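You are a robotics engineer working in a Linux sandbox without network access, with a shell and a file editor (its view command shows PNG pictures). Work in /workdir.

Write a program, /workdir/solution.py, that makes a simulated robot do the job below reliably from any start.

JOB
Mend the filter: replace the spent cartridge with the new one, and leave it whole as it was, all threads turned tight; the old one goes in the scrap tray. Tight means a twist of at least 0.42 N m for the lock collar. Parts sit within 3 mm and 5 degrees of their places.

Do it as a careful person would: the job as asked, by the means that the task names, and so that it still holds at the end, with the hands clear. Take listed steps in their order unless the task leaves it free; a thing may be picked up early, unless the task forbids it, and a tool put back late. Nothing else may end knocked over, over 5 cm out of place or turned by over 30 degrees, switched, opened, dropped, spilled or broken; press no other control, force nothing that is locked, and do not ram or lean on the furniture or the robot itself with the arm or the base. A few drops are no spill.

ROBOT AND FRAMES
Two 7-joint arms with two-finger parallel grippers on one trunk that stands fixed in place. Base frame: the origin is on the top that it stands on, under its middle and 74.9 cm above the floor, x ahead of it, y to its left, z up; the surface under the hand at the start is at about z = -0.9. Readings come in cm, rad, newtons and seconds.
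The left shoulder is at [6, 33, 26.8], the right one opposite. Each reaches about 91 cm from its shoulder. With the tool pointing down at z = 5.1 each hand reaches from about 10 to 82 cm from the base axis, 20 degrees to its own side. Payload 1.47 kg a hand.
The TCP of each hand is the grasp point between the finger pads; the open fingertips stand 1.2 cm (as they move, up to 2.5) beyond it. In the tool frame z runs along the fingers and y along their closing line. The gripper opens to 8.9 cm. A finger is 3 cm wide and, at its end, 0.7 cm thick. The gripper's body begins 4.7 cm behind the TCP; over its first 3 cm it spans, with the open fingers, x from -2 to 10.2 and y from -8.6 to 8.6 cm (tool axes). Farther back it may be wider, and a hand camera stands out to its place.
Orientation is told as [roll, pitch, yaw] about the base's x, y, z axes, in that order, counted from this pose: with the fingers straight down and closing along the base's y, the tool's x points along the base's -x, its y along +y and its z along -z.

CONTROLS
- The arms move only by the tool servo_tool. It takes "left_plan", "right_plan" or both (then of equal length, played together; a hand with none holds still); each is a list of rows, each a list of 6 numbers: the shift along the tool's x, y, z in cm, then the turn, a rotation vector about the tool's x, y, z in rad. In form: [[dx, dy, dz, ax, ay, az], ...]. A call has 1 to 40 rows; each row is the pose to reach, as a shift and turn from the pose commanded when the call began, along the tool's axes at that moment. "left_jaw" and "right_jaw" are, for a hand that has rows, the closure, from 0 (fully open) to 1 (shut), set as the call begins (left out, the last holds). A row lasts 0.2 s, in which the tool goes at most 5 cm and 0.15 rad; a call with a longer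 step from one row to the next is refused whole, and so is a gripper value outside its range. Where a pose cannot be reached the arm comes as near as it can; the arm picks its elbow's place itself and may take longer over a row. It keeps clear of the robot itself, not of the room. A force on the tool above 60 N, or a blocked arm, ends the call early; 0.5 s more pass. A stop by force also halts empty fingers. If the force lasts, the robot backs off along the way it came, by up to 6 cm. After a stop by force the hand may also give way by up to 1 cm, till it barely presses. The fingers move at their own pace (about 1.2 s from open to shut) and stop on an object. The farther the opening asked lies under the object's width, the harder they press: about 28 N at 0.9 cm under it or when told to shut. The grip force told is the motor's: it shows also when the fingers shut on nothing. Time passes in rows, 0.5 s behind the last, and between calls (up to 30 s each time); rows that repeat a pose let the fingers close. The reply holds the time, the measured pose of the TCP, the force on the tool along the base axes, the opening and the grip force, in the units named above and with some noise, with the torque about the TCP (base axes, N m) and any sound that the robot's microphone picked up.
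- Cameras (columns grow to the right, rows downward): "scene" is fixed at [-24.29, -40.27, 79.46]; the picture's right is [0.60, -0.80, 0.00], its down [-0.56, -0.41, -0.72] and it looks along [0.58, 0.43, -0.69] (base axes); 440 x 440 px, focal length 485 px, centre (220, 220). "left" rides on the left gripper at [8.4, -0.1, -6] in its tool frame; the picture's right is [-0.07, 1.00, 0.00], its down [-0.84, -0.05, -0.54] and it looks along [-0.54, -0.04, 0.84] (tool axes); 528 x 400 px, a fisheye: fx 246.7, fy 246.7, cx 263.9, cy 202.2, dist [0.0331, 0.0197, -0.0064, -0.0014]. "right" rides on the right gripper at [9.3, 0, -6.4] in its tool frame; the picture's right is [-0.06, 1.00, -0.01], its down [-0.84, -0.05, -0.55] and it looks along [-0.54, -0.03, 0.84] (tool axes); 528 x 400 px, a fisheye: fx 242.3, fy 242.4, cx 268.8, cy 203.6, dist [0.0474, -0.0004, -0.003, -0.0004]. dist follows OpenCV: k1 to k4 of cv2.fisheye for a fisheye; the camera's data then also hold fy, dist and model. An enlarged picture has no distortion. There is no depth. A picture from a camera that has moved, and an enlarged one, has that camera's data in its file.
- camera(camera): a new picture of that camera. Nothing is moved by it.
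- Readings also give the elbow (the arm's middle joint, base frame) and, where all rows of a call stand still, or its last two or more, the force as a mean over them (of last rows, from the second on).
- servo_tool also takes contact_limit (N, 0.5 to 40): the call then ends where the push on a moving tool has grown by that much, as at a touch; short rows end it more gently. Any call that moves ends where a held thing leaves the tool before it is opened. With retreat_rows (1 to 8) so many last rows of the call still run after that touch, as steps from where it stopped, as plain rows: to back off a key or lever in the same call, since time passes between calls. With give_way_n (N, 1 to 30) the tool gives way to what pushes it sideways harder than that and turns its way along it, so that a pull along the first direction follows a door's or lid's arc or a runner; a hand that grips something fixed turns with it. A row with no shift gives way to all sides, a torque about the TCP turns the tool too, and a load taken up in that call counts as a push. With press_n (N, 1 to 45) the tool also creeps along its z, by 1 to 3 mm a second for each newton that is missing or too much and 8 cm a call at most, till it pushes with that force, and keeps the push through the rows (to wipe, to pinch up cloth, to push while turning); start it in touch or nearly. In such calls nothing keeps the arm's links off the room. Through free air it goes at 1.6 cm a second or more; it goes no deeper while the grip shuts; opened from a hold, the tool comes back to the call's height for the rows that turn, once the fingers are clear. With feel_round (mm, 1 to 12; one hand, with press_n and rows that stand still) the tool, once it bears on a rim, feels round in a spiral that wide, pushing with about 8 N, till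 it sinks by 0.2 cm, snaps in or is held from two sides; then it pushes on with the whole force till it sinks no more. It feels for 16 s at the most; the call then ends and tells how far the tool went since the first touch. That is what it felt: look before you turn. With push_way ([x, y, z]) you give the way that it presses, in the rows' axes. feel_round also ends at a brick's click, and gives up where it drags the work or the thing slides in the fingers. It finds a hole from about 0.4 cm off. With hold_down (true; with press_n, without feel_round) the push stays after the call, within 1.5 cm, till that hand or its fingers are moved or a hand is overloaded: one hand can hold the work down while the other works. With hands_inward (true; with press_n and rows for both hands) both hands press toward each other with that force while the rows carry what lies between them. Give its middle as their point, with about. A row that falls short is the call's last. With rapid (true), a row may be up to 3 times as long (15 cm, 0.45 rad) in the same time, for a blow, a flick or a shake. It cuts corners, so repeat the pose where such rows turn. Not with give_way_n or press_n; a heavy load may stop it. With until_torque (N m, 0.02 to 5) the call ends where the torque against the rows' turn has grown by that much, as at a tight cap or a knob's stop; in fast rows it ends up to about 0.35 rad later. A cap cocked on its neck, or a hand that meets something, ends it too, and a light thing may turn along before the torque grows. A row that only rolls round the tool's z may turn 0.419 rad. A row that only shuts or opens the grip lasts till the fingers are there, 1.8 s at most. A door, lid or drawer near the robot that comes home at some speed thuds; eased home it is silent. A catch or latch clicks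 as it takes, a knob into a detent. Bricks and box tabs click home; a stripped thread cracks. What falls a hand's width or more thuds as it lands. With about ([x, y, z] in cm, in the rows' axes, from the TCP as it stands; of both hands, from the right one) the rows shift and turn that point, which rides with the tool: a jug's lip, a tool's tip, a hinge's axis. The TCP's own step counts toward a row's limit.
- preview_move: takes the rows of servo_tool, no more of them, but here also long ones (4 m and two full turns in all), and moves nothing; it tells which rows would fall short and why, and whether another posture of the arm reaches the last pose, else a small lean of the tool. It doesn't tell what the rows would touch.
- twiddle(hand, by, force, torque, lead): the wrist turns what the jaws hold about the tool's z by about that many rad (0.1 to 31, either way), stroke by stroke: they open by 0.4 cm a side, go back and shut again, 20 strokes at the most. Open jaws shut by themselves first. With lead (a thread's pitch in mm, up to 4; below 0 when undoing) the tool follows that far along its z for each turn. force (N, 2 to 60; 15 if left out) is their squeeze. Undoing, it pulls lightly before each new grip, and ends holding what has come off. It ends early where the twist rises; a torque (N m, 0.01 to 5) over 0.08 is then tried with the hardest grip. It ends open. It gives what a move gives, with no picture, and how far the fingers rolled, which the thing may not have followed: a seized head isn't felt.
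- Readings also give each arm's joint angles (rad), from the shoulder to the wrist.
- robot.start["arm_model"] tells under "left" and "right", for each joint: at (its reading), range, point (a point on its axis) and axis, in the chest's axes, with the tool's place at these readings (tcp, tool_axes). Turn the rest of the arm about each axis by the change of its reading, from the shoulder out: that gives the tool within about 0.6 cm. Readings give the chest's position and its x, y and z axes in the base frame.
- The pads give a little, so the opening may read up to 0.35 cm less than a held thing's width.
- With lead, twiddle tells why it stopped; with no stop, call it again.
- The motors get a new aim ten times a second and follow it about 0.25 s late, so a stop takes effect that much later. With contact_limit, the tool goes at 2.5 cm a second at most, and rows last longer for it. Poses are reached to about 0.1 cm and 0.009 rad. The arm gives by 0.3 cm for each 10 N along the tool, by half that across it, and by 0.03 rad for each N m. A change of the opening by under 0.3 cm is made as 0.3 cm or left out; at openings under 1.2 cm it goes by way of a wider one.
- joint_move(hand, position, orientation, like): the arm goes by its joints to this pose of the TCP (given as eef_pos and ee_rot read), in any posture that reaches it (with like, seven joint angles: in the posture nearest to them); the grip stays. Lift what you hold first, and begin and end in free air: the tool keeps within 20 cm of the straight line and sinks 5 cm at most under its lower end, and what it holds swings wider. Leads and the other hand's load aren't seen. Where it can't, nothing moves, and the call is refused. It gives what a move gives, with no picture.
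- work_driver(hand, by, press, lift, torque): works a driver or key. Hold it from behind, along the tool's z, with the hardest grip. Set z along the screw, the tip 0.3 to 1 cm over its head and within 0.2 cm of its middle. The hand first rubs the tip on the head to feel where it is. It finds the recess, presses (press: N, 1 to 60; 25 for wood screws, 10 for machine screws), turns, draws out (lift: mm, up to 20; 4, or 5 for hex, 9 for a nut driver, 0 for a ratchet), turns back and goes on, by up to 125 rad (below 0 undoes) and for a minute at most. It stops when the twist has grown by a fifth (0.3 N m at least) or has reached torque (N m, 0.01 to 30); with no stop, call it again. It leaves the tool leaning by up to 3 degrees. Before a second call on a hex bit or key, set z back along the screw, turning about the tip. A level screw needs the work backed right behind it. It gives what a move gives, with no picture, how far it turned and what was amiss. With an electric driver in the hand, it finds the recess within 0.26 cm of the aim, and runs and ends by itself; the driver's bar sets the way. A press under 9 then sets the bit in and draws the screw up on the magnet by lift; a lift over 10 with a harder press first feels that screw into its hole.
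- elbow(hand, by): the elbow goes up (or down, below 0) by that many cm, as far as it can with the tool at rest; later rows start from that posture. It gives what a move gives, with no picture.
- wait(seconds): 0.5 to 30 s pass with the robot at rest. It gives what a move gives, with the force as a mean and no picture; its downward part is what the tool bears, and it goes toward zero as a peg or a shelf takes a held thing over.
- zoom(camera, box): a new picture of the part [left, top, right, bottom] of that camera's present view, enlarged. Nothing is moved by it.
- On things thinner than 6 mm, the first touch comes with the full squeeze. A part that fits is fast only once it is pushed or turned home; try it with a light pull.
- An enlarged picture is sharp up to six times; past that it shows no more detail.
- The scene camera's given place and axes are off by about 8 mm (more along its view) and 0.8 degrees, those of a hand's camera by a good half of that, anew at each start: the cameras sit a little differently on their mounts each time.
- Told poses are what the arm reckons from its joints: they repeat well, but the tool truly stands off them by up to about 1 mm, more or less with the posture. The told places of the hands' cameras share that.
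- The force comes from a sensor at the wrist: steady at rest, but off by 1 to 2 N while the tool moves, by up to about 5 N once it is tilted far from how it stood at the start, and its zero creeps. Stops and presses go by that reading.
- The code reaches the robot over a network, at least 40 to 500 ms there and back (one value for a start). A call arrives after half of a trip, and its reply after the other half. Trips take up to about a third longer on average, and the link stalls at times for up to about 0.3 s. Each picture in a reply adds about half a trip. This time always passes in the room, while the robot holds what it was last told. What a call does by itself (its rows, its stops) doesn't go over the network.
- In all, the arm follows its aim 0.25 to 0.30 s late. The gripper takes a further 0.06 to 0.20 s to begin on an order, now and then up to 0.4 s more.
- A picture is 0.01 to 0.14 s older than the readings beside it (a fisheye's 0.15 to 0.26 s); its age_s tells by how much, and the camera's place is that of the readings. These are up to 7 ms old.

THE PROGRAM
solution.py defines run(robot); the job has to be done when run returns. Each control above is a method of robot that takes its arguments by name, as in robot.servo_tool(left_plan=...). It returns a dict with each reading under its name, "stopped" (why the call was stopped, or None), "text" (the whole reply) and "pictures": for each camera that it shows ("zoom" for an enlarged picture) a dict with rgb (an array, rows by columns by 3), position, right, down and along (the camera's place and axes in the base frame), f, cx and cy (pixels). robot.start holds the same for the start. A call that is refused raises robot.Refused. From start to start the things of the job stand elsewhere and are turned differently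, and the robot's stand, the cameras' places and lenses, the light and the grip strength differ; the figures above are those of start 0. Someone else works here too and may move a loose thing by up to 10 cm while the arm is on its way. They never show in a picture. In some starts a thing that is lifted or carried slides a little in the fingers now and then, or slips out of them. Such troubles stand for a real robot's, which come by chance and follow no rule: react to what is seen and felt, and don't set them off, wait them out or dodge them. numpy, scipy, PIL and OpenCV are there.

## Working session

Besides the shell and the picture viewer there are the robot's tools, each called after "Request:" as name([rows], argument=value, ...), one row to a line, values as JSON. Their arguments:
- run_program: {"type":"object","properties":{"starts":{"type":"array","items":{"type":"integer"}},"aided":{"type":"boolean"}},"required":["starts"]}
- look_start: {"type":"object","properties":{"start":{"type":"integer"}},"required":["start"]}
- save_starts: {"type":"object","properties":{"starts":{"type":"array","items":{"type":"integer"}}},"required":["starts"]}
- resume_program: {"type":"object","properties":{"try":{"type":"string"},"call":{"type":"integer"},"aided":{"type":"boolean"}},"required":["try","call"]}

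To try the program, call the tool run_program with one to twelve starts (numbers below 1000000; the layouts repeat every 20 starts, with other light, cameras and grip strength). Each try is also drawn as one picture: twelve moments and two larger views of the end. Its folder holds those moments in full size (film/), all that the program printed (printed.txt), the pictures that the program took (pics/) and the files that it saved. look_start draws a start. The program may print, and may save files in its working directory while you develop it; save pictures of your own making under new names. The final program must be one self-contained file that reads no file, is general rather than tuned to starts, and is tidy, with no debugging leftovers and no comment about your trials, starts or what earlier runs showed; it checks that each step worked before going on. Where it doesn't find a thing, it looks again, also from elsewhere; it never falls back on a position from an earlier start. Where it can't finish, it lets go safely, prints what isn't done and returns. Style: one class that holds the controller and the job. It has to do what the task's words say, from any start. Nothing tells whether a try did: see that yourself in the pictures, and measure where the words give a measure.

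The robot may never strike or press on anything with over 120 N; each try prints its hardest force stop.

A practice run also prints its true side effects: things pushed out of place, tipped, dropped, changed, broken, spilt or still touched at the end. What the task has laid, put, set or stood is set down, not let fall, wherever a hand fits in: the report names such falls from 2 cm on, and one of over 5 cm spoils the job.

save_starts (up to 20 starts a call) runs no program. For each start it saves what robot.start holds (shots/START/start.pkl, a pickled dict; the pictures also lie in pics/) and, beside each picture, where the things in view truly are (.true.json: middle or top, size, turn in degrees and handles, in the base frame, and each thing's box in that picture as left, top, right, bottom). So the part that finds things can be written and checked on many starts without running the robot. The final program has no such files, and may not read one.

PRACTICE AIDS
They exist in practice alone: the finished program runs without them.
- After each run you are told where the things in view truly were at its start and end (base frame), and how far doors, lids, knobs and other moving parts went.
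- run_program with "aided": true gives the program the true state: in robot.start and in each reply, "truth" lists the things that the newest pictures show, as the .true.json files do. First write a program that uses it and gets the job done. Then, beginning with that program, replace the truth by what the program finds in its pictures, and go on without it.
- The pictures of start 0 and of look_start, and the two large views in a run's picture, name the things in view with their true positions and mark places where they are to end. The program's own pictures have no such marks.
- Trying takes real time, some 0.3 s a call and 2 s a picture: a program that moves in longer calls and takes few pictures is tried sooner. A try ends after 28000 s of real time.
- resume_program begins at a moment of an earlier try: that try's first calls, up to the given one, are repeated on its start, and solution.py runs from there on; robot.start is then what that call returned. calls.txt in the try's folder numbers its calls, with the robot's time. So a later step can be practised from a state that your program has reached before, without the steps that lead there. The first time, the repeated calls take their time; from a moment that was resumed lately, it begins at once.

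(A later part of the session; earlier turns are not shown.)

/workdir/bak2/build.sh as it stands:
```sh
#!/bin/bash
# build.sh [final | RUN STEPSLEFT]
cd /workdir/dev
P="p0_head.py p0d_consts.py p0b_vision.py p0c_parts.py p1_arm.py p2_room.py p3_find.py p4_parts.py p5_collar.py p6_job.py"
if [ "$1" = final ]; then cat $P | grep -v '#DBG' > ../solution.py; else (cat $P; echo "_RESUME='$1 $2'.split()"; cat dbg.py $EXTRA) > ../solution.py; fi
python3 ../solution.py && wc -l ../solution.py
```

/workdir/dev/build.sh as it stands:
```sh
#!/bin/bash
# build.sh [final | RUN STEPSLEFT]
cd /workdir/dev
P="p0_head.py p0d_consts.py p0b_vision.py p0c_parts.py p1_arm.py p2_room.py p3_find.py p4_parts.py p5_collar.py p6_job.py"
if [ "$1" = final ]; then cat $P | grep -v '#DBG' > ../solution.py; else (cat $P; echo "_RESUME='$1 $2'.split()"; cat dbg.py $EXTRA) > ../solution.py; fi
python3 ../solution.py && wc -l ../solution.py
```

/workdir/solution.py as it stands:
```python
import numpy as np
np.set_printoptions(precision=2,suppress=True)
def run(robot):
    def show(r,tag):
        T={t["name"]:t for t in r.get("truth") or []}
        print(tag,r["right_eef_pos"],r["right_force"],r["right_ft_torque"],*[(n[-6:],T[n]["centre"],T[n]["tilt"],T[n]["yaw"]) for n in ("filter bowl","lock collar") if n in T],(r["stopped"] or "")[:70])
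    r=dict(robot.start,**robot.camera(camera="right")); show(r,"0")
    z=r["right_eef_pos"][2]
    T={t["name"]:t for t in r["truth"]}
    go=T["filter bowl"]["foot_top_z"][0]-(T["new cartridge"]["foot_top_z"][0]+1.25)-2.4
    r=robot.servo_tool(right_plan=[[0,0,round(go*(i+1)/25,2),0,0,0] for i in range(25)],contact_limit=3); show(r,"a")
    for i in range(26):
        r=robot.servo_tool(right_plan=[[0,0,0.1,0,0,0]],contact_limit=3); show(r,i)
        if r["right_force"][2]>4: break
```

Request:
resume_program(try="047_start224", call=251, aided=true)

```text
start 224: the program ran to its end; ended at 523 s after 27 calls; force stops 0; side effects: sf bowl is still touched; picture: runs/057_start224/film.png
truly, at the start (base frame, cm): new cartridge middle [30.1, -12.3, 4.1], turned 24.0 degrees; filter bowl middle [28.6, -1.1, 10.2], turned -98.0 degrees; lock collar middle [28.6, -1.1, 4.8], turned -98.0 degrees; scrap top [27.3, 19.9, 0.0], turned -55.0 degrees; leaflet middle [49.2, -15.4, 13.2], turned -110.0 degrees; scrap tray middle [27.3, 19.9, 1.0], turned -55.0 degrees
truly, at the end (base frame, cm): filter bowl middle [28.7, -1.1, 10.2], turned -101.0 degrees; lock collar middle [28.6, -1.1, 5.6], turned -177.0 degrees; spent cartridge middle [27.4, 19.9, 4.5], turned -103.0 degrees; scrap top [27.3, 19.9, 0.0], turned -55.0 degrees; scrap tray middle [27.3, 19.9, 1.0], turned -55.0 degrees; leaflet middle [49.2, -15.4, 13.2], turned -110.0 degrees
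.8], 0, -98.0) ('collar', [28.5, -1.0, 6.5], 0, 146.0) 
9 [28.57, -1.12, 13.7] [0.3, 0.1, -0.6] [-0.02, 0.02, 0.02] ('r bowl', [28.5, -1.1, 11.7], 0, -98.0) ('collar', [28.5, -1.1, 6.3], 0, 146.0) 
10 [28.56, -1.13, 13.56] [0.2, 0.0, -0.8] [0.0, 0.0, 0.0] ('r bowl', [28.5, -1.1, 11.5], 0, -98.0) ('collar', [28.5, -1.1, 6.2], 0, 146.0) 
11 [28.56, -1.12, 13.55] [0.1, 0.0, -0.9] [0.02, 0.0, 0.01] ('r bowl', [28.5, -1.1, 11.5], 0, -98.0) ('collar', [28.5, -1.1, 6.2], 0, 146.0) 
12 [28.56, -1.12, 13.39] [0.4, -0.2, -0.9] [0.04, 0.05, 0.0] ('r bowl', [28.5, -1.1, 11.4], 0, -98.0) ('collar', [28.5, -1.1, 6.0], 0, 146.0) 
13 [28.57, -1.11, 13.27] [0.0, 0.1, -0.7] [0.0, -0.01, 0.01] ('r bowl', [28.5, -1.1, 11.2], 0, -98.0) ('collar', [28.5, -1.0, 5.9], 0, 146.0) 
14 [28.57, -1.11, 13.26] [0.2, 0.0, -0.7] [0.01, 0.02, 0.01] ('r bowl', [28.5, -1.1, 11.2], 0, -98.0) ('collar', [28.5, -1.0, 5.9], 0, 146.0) 
15 [28.57, -1.09, 13.11] [-0.1, 0.0, -0.6] [0.03, -0.02, 0.01] ('r bowl', [28.6, -1.1, 10.6], 1, -101.0) ('collar', [28.6, -1.1, 5.6], 0, -177.0) 
16 [28.59, -1.09, 12.98] [0.3, 0.0, -0.7] [0.02, 0.04, 0.01] ('r bowl', [28.6, -1.1, 10.5], 1, -101.0) ('collar', [28.6, -1.1, 5.6], 0, -177.0) 
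17 [28.58, -1.1, 12.85] [0.1, -0.1, -0.6] [0.03, 0.01, 0.01] ('r bowl', [28.6, -1.1, 10.4], 1, -101.0) ('collar', [28.6, -1.1, 5.6], 0, -177.0) 
18 [28.57, -1.11, 12.85] [0.1, -0.2, -0.6] [0.04, 0.0, 0.01] ('r bowl', [28.6, -1.1, 10.4], 1, -101.0) ('collar', [28.6, -1.1, 5.6], 0, -177.0) 
19 [28.58, -1.12, 12.72] [0.2, -0.1, -0.4] [0.02, 0.02, 0.02] ('r bowl', [28.6, -1.1, 10.3], 1, -101.0) ('collar', [28.6, -1.1, 5.6], 0, -177.0) 
20 [28.59, -1.1, 12.69] [0.0, -0.1, 0.3] [0.01, 0.0, 0.01] ('r bowl', [28.6, -1.1, 10.2], 0, -101.0) ('collar', [28.6, -1.1, 5.6], 0, -177.0) stopped in row 1 (right hand): the force on the tool changed by as muc
21 [28.6, -1.09, 12.68] [-0.2, -0.3, 2.4] [-0.05, 0.04, 0.0] ('r bowl', [28.6, -1.1, 10.2], 0, -101.0) ('collar', [28.6, -1.1, 5.6], 0, -177.0) 
22 [28.6, -1.09, 12.68] [0.1, -0.3, 1.0] [-0.02, 0.06, 0.01] ('r bowl', [28.6, -1.1, 10.2], 0, -101.0) ('collar', [28.6, -1.1, 5.6], 0, -177.0) stopped in row 1 (right hand): the force on the tool changed by as muc
23 [28.6, -1.04, 12.69] [-0.2, -0.3, 2.9] [-0.03, 0.04, 0.0] ('r bowl', [28.7, -1.1, 10.2], 0, -101.0) ('collar', [28.6, -1.1, 5.6], 0, -177.0) 
24 [28.59, -1.04, 12.69] [0.5, -0.1, 4.5] [-0.1, 0.04, 0.02] ('r bowl', [28.7, -1.1, 10.2], 0, -101.0) ('collar', [28.6, -1.1, 5.6], 0, -177.0)
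```

Request:
resume_program(try="034_start110", call=361, aided=true)

```text
start 110: the program ran to its end; ended at 731 s after 28 calls; force stops 0; side effects: sf bowl is still touched; picture: runs/058_start110/film.png
truly, at the start (base frame, cm): new cartridge middle [37.8, -8.8, 4.6], turned 22.0 degrees; filter bowl middle [31.0, -3.4, 10.9], turned -94.0 degrees; lock collar middle [31.0, -3.4, 5.3], turned -94.0 degrees; scrap top [35.1, 24.6, 0.2], turned -62.0 degrees; leaflet middle [62.1, -15.4, 13.5], turned -91.0 degrees; scrap tray middle [35.1, 24.6, 1.4], turned -62.0 degrees
truly, at the end (base frame, cm): filter bowl middle [30.9, -3.3, 10.9], turned -86.0 degrees; lock collar middle [31.0, -3.4, 6.2], turned -65.0 degrees; spent cartridge middle [35.2, 24.5, 5.0], turned -98.0 degrees; scrap top [35.1, 24.6, 0.2], turned -62.0 degrees; scrap tray middle [35.1, 24.6, 1.4], turned -62.0 degrees; leaflet middle [62.1, -15.4, 13.5], turned -91.0 degrees
-0.9] [0.1, -0.1, 0.01] ('r bowl', [30.9, -3.3, 12.3], 0, -86.0) ('collar', [30.9, -3.3, 6.7], 0, -65.0) 
10 [30.95, -3.32, 14.16] [-1.0, -0.9, -0.5] [0.14, -0.15, 0.01] ('r bowl', [30.9, -3.3, 12.2], 0, -86.0) ('collar', [31.0, -3.3, 6.6], 0, -65.0) 
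11 [30.94, -3.32, 14.14] [-1.1, -0.8, -0.7] [0.12, -0.16, 0.01] ('r bowl', [30.9, -3.3, 12.2], 0, -86.0) ('collar', [31.0, -3.3, 6.6], 0, -65.0) 
12 [30.94, -3.34, 13.99] [-1.5, -1.0, -0.3] [0.16, -0.21, 0.01] ('r bowl', [30.9, -3.3, 12.0], 0, -86.0) ('collar', [31.0, -3.4, 6.4], 0, -65.0) 
13 [30.94, -3.34, 13.97] [-1.8, -0.9, -0.2] [0.13, -0.27, 0.01] ('r bowl', [30.9, -3.3, 12.0], 0, -86.0) ('collar', [31.0, -3.4, 6.4], 0, -65.0) 
14 [30.95, -3.34, 13.78] [-0.7, -1.3, -0.9] [0.13, -0.19, 0.0] ('r bowl', [30.9, -3.3, 11.8], 0, -86.0) ('collar', [31.0, -3.4, 6.2], 0, -65.0) stopped in row 1 (right hand): the force on the tool changed by as muc
15 [30.94, -3.32, 13.66] [-1.1, -0.6, 0.2] [0.08, -0.19, 0.01] ('r bowl', [30.9, -3.3, 11.7], 0, -86.0) ('collar', [31.0, -3.4, 6.2], 0, -65.0) 
16 [30.94, -3.32, 13.66] [-1.4, -1.0, 0.1] [0.13, -0.21, 0.01] ('r bowl', [30.9, -3.3, 11.7], 0, -86.0) ('collar', [31.0, -3.4, 6.2], 0, -65.0) 
17 [30.93, -3.35, 13.52] [-1.2, -0.9, -0.2] [0.13, -0.18, 0.01] ('r bowl', [30.9, -3.3, 11.5], 0, -86.0) ('collar', [31.0, -3.4, 6.2], 0, -65.0) 
18 [30.93, -3.34, 13.4] [-0.8, -0.8, -0.6] [0.11, -0.15, 0.01] ('r bowl', [30.9, -3.3, 11.4], 0, -86.0) ('collar', [31.0, -3.4, 6.2], 0, -65.0) 
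19 [30.95, -3.33, 13.28] [-1.2, -0.9, -0.7] [0.15, -0.21, 0.01] ('r bowl', [30.9, -3.3, 11.3], 0, -86.0) ('collar', [31.0, -3.4, 6.2], 0, -65.0) 
20 [30.96, -3.35, 13.15] [-0.8, -0.8, -0.5] [0.13, -0.16, 0.01] ('r bowl', [30.9, -3.3, 11.2], 0, -86.0) ('collar', [31.0, -3.4, 6.2], 0, -65.0) 
21 [30.96, -3.36, 13.17] [-0.9, -0.8, -0.5] [0.12, -0.15, 0.01] ('r bowl', [30.9, -3.3, 11.2], 0, -86.0) ('collar', [31.0, -3.4, 6.2], 0, -65.0) 
22 [30.96, -3.35, 13.03] [-0.9, -1.0, 0.0] [0.16, -0.15, 0.0] ('r bowl', [30.9, -3.3, 11.0], 0, -86.0) ('collar', [31.0, -3.4, 6.2], 0, -65.0) 
23 [30.94, -3.35, 12.9] [-0.6, -0.9, -0.7] [0.15, -0.1, 0.0] ('r bowl', [30.9, -3.3, 10.9], 0, -86.0) ('collar', [31.0, -3.4, 6.2], 0, -65.0) 
24 [30.96, -3.33, 12.87] [-0.4, -0.5, 1.0] [0.12, -0.05, 0.0] ('r bowl', [30.9, -3.3, 10.9], 0, -86.0) ('collar', [31.0, -3.4, 6.2], 0, -65.0) 
25 [30.97, -3.33, 12.87] [-0.6, -1.0, 2.6] [0.14, -0.03, 0.01] ('r bowl', [30.9, -3.3, 10.9], 0, -86.0) ('collar', [31.0, -3.4, 6.2], 0, -65.0)
```

```bash
cd /workdir && dev/build.sh final && cmp solution.py sol_046.py && echo identical
```

```text
1207 ../solution.py
identical
```

Request:
run_program(starts=[232,233,234,235,236,237,238,239,241,244,249,251], aided=false)

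```text
start 232: the program ran to its end; ended at 660 s after 323 calls; force stops 0; side effects: none; picture: runs/059_start232/film.png
truly, at the start (base frame, cm): new cartridge middle [42.3, -13.2, 4.3], turned 95.0 degrees; filter bowl middle [33.7, -2.7, 10.4], turned -83.0 degrees; lock collar middle [33.7, -2.7, 5.0], turned -83.0 degrees; scrap top [25.2, 15.3, 0.2], turned -68.0 degrees; scrap tray middle [25.2, 15.3, 1.3], turned -68.0 degrees; leaflet middle [65.9, 5.9, 13.0], turned -75.0 degrees
truly, at the end (base frame, cm): new cartridge middle [33.6, -2.7, 8.4], turned 117.0 degrees; filter bowl middle [33.6, -2.7, 10.4], turned -93.0 degrees; lock collar middle [33.7, -2.7, 5.0], turned 5.0 degrees; spent cartridge middle [25.2, 15.4, 4.7], turned -80.0 degrees; scrap top [25.2, 15.3, 0.2], turned -68.0 degrees; leaflet middle [65.9, 5.9, 13.0], turned -75.0 degrees; scrap tray middle [25.2, 15.3, 1.3], turned -68.0 degrees
The lock collar stands fast at 0.79 N m, after 2.7 turns.

start 233: the program ran to its end; ended at 705 s after 344 calls; force stops 0; side effects: none; picture: runs/059_start233/film.png
truly, at the start (base frame, cm): new cartridge middle [30.1, -14.1, 3.8], turned -160.0 degrees; filter bowl middle [31.4, 1.4, 9.5], turned -95.0 degrees; lock collar middle [31.4, 1.4, 4.5], turned -95.0 degrees; scrap top [31.6, 24.2, 0.0], turned -84.0 degrees; scrap tray middle [31.6, 24.2, 1.0], turned -84.0 degrees; leaflet middle [66.9, 7.2, 12.2], turned -88.0 degrees
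truly, at the end (base frame, cm): new cartridge middle [31.4, 1.4, 7.7], turned -160.0 degrees; filter bowl middle [31.4, 1.4, 9.5], turned -151.0 degrees; lock collar middle [31.4, 1.4, 4.5], turned -91.0 degrees; spent cartridge middle [31.6, 24.2, 4.2], turned -91.0 degrees; scrap top [31.6, 24.2, 0.0], turned -84.0 degrees; leaflet middle [66.9, 7.2, 12.2], turned -88.0 degrees; scrap tray middle [31.6, 24.2, 1.0], turned -84.0 degrees
The lock collar stands fast at 0.76 N m, after 3.0 turns.

start 234: the program ran to its end; ended at 725 s after 338 calls; force stops 0; side effects: none; picture: runs/059_start234/film.png
truly, at the start (base frame, cm): new cartridge middle [26.4, -28.7, 3.6], turned 150.0 degrees; filter bowl middle [32.9, -8.3, 9.4], turned -93.0 degrees; lock collar middle [32.9, -8.3, 4.3], turned -93.0 degrees; scrap top [23.6, 6.7, -0.3], turned -120.0 degrees; scrap tray middle [23.6, 6.7, 0.7], turned -120.0 degrees; leaflet middle [68.6, -18.9, 13.3], turned -92.0 degrees
truly, at the end (base frame, cm): new cartridge middle [32.9, -8.3, 7.5], turned 150.0 degrees; filter bowl middle [32.9, -8.3, 9.4], turned -86.0 degrees; lock collar middle [32.9, -8.3, 4.3], turned -15.0 degrees; spent cartridge middle [23.9, 6.7, 4.0], turned -87.0 degrees; scrap top [23.6, 6.7, -0.3], turned -120.0 degrees; scrap tray middle [23.6, 6.7, 0.7], turned -120.0 degrees; leaflet middle [68.6, -18.9, 13.3], turned -92.0 degrees
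The lock collar stands fast at 0.82 N m, after 3.1 turns.

start 235: the program ran to its end; ended at 1424 s after 866 calls; force stops 0; side effects: none; picture: runs/059_start235/film.png
truly, at the start (base frame, cm): new cartridge middle [29.5, -17.9, 3.9], turned -71.0 degrees; filter bowl middle [26.9, -9.7, 9.7], turned -75.0 degrees; lock collar middle [26.9, -9.7, 4.6], turned -75.0 degrees; scrap top [19.5, 12.0, -0.1], turned -81.0 degrees; leaflet middle [56.3, -3.0, 13.4], turned -65.0 degrees
truly, at the end (base frame, cm): new cartridge middle [26.8, -9.7, 7.8], turned -32.0 degrees; filter bowl middle [26.8, -9.7, 9.6], turned -108.0 degrees; lock collar middle [26.9, -9.7, 4.6], turned 20.0 degrees; spent cartridge middle [19.8, 12.2, 4.2], turned -77.0 degrees; scrap top [19.5, 12.0, -0.1], turned -81.0 degrees; leaflet middle [56.3, -3.0, 13.4], turned -65.0 degrees; scrap tray middle [19.5, 12.0, 1.0], turned -81.0 degrees
The lock collar stands fast at 0.77 N m, after 2.9 turns.

start 236: the program ran to its end; ended at 788 s after 357 calls; force stops 0; side effects: none; picture: runs/059_start236/film.png
truly, at the start (base frame, cm): new cartridge middle [39.9, 3.0, 4.5], turned 24.0 degrees; filter bowl middle [32.2, 1.5, 10.8], turned -100.0 degrees; lock collar middle [32.2, 1.5, 5.3], turned -100.0 degrees; scrap top [37.0, 23.8, 0.2], turned -73.0 degrees; leaflet middle [58.2, -15.0, 12.5], turned -107.0 degrees; scrap tray middle [37.0, 23.8, 1.3], turned -73.0 degrees
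truly, at the end (base frame, cm): new cartridge middle [32.2, 1.6, 8.8], turned 22.0 degrees; filter bowl middle [32.1, 1.6, 10.8], turned -134.0 degrees; lock collar middle [32.2, 1.5, 5.3], turned -103.0 degrees; spent cartridge middle [36.9, 23.8, 4.9], turned -100.0 degrees; scrap top [37.0, 23.8, 0.2], turned -73.0 degrees; leaflet middle [58.2, -15.0, 12.5], turned -107.0 degrees; scrap tray middle [37.0, 23.8, 1.3], turned -73.0 degrees
The lock collar stands fast at 0.83 N m, after 3.2 turns.

start 237: the program ran to its end; ended at 746 s after 358 calls; force stops 0; side effects: none; picture: runs/059_start237/film.png
truly, at the start (base frame, cm): new cartridge middle [17.6, -16.1, 3.5], turned -148.0 degrees; filter bowl middle [29.1, -3.7, 9.2], turned -96.0 degrees; lock collar middle [29.1, -3.7, 4.2], turned -96.0 degrees; scrap top [31.8, 12.8, -0.3], turned -93.0 degrees; leaflet middle [58.2, -9.5, 13.2], turned -110.0 degrees; scrap tray middle [31.8, 12.8, 0.7], turned -93.0 degrees
truly, at the end (base frame, cm): new cartridge middle [29.0, -3.7, 7.3], turned -149.0 degrees; filter bowl middle [29.0, -3.7, 9.2], turned -96.0 degrees; lock collar middle [29.1, -3.7, 4.2], turned -17.0 degrees; spent cartridge middle [32.3, 12.8, 3.9], turned -97.0 degrees; scrap top [31.8, 12.8, -0.3], turned -93.0 degrees; leaflet middle [58.2, -9.5, 13.2], turned -110.0 degrees; scrap tray middle [31.8, 12.8, 0.7], turned -93.0 degrees
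The lock collar stands fast at 0.79 N m, after 3.3 turns.

start 238: the program ran to its end; ended at 874 s after 499 calls; force stops 0; side effects: none; picture: runs/059_start238/film.png
truly, at the start (base frame, cm): new cartridge middle [13.5, -3.2, 3.7], turned 137.0 degrees; filter bowl middle [20.4, -0.3, 9.6], turned -94.0 degrees; lock collar middle [20.4, -0.3, 4.4], turned -94.0 degrees; scrap top [34.9, 10.3, -0.2], turned -85.0 degrees; leaflet middle [53.8, -1.1, 11.8], turned -101.0 degrees; scrap tray middle [34.9, 10.3, 0.8], turned -85.0 degrees
truly, at the end (base frame, cm): new cartridge middle [20.4, -0.2, 7.7], turned 136.0 degrees; filter bowl middle [20.4, -0.3, 9.6], turned -104.0 degrees; lock collar middle [20.4, -0.3, 4.4], turned -104.0 degrees; spent cartridge middle [34.8, 10.3, 4.1], turned -96.0 degrees; scrap top [34.9, 10.4, -0.2], turned -85.0 degrees; scrap tray middle [34.9, 10.4, 0.8], turned -85.0 degrees; leaflet middle [53.8, -1.1, 11.8], turned -101.0 degrees
The lock collar stands fast at 0.84 N m, after 3.4 turns.

start 239: the program ran to its end; ended at 873 s after 475 calls; force stops 0; side effects: none; picture: runs/059_start239/film.png
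truly, at the start (base frame, cm): new cartridge middle [30.3, -11.7, 3.6], turned 28.0 degrees; filter bowl middle [24.7, 0.8, 9.5], turned -99.0 degrees; lock collar middle [24.7, 0.8, 4.3], turned -99.0 degrees; scrap top [14.5, 13.4, -0.3], turned -105.0 degrees; leaflet middle [50.7, -13.9, 12.9], turned -98.0 degrees; scrap tray middle [14.5, 13.4, 0.8], turned -105.0 degrees
truly, at the end (base frame, cm): new cartridge middle [24.6, 0.9, 7.6], turned 31.0 degrees; filter bowl middle [24.6, 0.8, 9.5], turned -99.0 degrees; lock collar middle [24.7, 0.8, 4.3], turned -52.0 degrees; spent cartridge middle [14.9, 13.3, 4.0], turned -106.0 degrees; scrap top [14.5, 13.4, -0.3], turned -105.0 degrees; leaflet middle [50.7, -13.9, 12.9], turned -98.0 degrees; scrap tray middle [14.5, 13.4, 0.8], turned -105.0 degrees
The lock collar stands fast at 0.76 N m, after 3.6 turns.

start 241: the program ran to its end; ended at 751 s after 401 calls; force stops 0; side effects: none; picture: runs/059_start241/film.png
truly, at the start (base frame, cm): new cartridge middle [25.8, -5.4, 3.7], turned 171.0 degrees; filter bowl middle [24.1, 2.9, 9.2], turned -84.0 degrees; lock collar middle [24.1, 2.9, 4.3], turned -84.0 degrees; scrap top [25.6, 22.2, 0.0], turned -104.0 degrees; leaflet middle [50.4, 3.7, 12.6], turned -97.0 degrees; scrap tray middle [25.6, 22.2, 1.1], turned -104.0 degrees
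truly, at the end (base frame, cm): new cartridge middle [24.1, 2.9, 7.4], turned -155.0 degrees; filter bowl middle [24.1, 2.8, 9.2], turned -84.0 degrees; lock collar middle [24.1, 2.9, 4.3], turned -58.0 degrees; spent cartridge middle [25.9, 22.2, 4.1], turned -86.0 degrees; scrap top [25.6, 22.2, 0.0], turned -104.0 degrees; leaflet middle [50.4, 3.7, 12.6], turned -97.0 degrees; scrap tray middle [25.6, 22.2, 1.1], turned -104.0 degrees
The lock collar stands fast at 0.81 N m, after 2.5 turns.

start 244: the program ran to its end; ended at 803 s after 469 calls; force stops 0; side effects: none; picture: runs/059_start244/film.png
truly, at the start (base frame, cm): new cartridge middle [30.1, -12.3, 4.1], turned 24.0 degrees; filter bowl middle [28.6, -1.1, 10.2], turned -98.0 degrees; lock collar middle [28.6, -1.1, 4.8], turned -98.0 degrees; scrap top [27.3, 19.9, 0.0], turned -55.0 degrees; leaflet middle [49.2, -15.4, 13.2], turned -110.0 degrees; scrap tray middle [27.3, 19.9, 1.0], turned -55.0 degrees
truly, at the end (base frame, cm): new cartridge middle [28.6, -1.1, 8.2], turned 20.0 degrees; filter bowl middle [28.6, -1.1, 10.2], turned -99.0 degrees; lock collar middle [28.6, -1.1, 4.8], turned -65.0 degrees; spent cartridge middle [27.4, 20.0, 4.5], turned -102.0 degrees; scrap top [27.3, 19.9, 0.0], turned -55.0 degrees; leaflet middle [49.2, -15.4, 13.2], turned -110.0 degrees; scrap tray middle [27.3, 19.9, 1.0], turned -55.0 degrees
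The lock collar stands fast at 0.79 N m, after 2.6 turns.

start 249: the program ran to its end; ended at 839 s after 394 calls; force stops 0; side effects: none; picture: runs/059_start249/film.png
truly, at the start (base frame, cm): new cartridge middle [33.3, -17.9, 3.9], turned -5.0 degrees; filter bowl middle [30.8, -8.4, 10.1], turned -94.0 degrees; lock collar middle [30.8, -8.4, 4.7], turned -94.0 degrees; scrap top [28.9, 8.7, -0.3], turned -70.0 degrees; scrap tray middle [28.9, 8.7, 0.7], turned -70.0 degrees; leaflet middle [56.9, -20.2, 12.8], turned -96.0 degrees
truly, at the end (base frame, cm): new cartridge middle [30.7, -8.4, 8.1], turned -6.0 degrees; filter bowl middle [30.7, -8.4, 10.1], turned -121.0 degrees; lock collar middle [30.8, -8.4, 4.7], turned -126.0 degrees; spent cartridge middle [28.9, 8.8, 4.3], turned -95.0 degrees; scrap top [28.9, 8.7, -0.3], turned -70.0 degrees; leaflet middle [56.9, -20.2, 12.8], turned -96.0 degrees; scrap tray middle [28.9, 8.7, 0.7], turned -70.0 degrees
The lock collar stands fast at 0.93 N m, after 3.1 turns.

start 251: the program ran to its end; ended at 676 s after 342 calls; force stops 0; side effects: none; picture: runs/059_start251/film.png
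truly, at the start (base frame, cm): new cartridge middle [39.1, -3.8, 4.5], turned -116.0 degrees; filter bowl middle [29.2, 8.4, 10.5], turned -83.0 degrees; lock collar middle [29.2, 8.4, 5.2], turned -83.0 degrees; scrap top [27.2, 33.2, 0.3], turned -82.0 degrees; leaflet middle [56.4, 15.4, 12.9], turned -84.0 degrees; scrap tray middle [27.2, 33.2, 1.4], turned -82.0 degrees
truly, at the end (base frame, cm): new cartridge middle [29.1, 8.4, 8.6], turned -105.0 degrees; filter bowl middle [29.2, 8.4, 10.5], turned -83.0 degrees; lock collar middle [29.2, 8.4, 5.2], turned -36.0 degrees; spent cartridge middle [27.6, 33.4, 4.8], turned -81.0 degrees; scrap top [27.2, 33.2, 0.3], turned -82.0 degrees; leaflet middle [56.4, 15.4, 12.9], turned -84.0 degrees; scrap tray middle [27.2, 33.2, 1.4], turned -82.0 degrees
The lock collar stands fast at 0.86 N m, after 3.1 turns.
```

```bash
cd /workdir && cmp solution.py sol_046.py && awk '{print $4}' runs/059_start235/calls.txt | uniq -c | awk '{s+=$1; printf "%s x%d (to %d); ", $2,$1,s}' | tail -c 500; echo; awk '{d=$2-p; p=$2; if($1>215 && d>3.4) printf "%d:%.1f@%d ", $1,d,$2}' runs/059_start235/calls.txt
```

```text
 x1 (to 33); zoom x1 (to 34); elbow x1 (to 35); servo_tool x1 (to 36); zoom x1 (to 37); servo_tool x79 (to 116); camera x1 (to 117); zoom x1 (to 118); servo_tool x1 (to 119); elbow x1 (to 120); servo_tool x31 (to 151); camera x1 (to 152); servo_tool x6 (to 158); camera x1 (to 159); servo_tool x1 (to 160); zoom x1 (to 161); elbow x1 (to 162); servo_tool x18 (to 180); zoom x1 (to 181); servo_tool x18 (to 199); zoom x1 (to 200); servo_tool x491 (to 691); zoom x1 (to 692); servo_tool x174 (to 866); 
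217:3.8@477 221:4.0@486 223:4.8@492 227:8.4@504 229:4.5@509 230:4.6@514 237:4.8@529 238:6.0@535 245:4.0@548 253:4.0@563 261:3.6@577 269:3.6@592 277:3.6@606 285:3.6@620 293:4.4@635 301:3.6@650 309:3.6@665 658:6.2@1059 660:3.6@1065 664:3.6@1072 666:3.6@1078 673:4.0@1093 675:4.8@1099 679:7.1@1109 681:4.6@1115 682:6.7@1121 683:4.6@1126 684:5.8@1132 685:3.6@1135 687:4.5@1141 694:3.8@1153 698:3.6@1161 700:8.5@1170 702:4.6@1176 703:4.6@1180 710:4.0@1195 711:6.0@1201 718:3.6@1214 726:3.6@1229 734:3.6@1243 742:3.6@1257 750:3.6@1271 758:4.8@1286 800:4.0@1339 808:3.6@1353 
```

View /workdir/runs/059_start235/film.png

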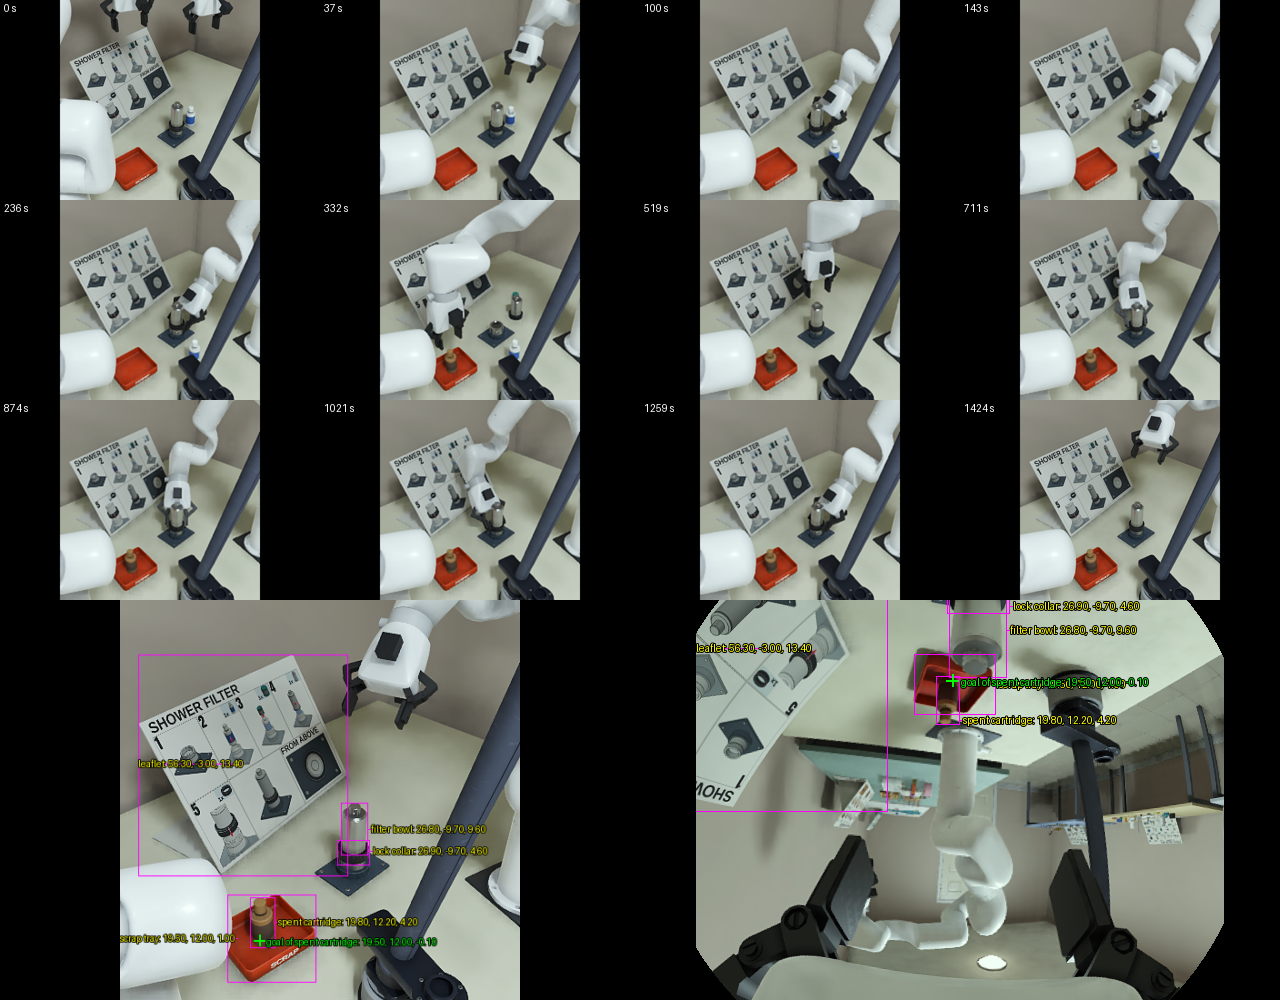

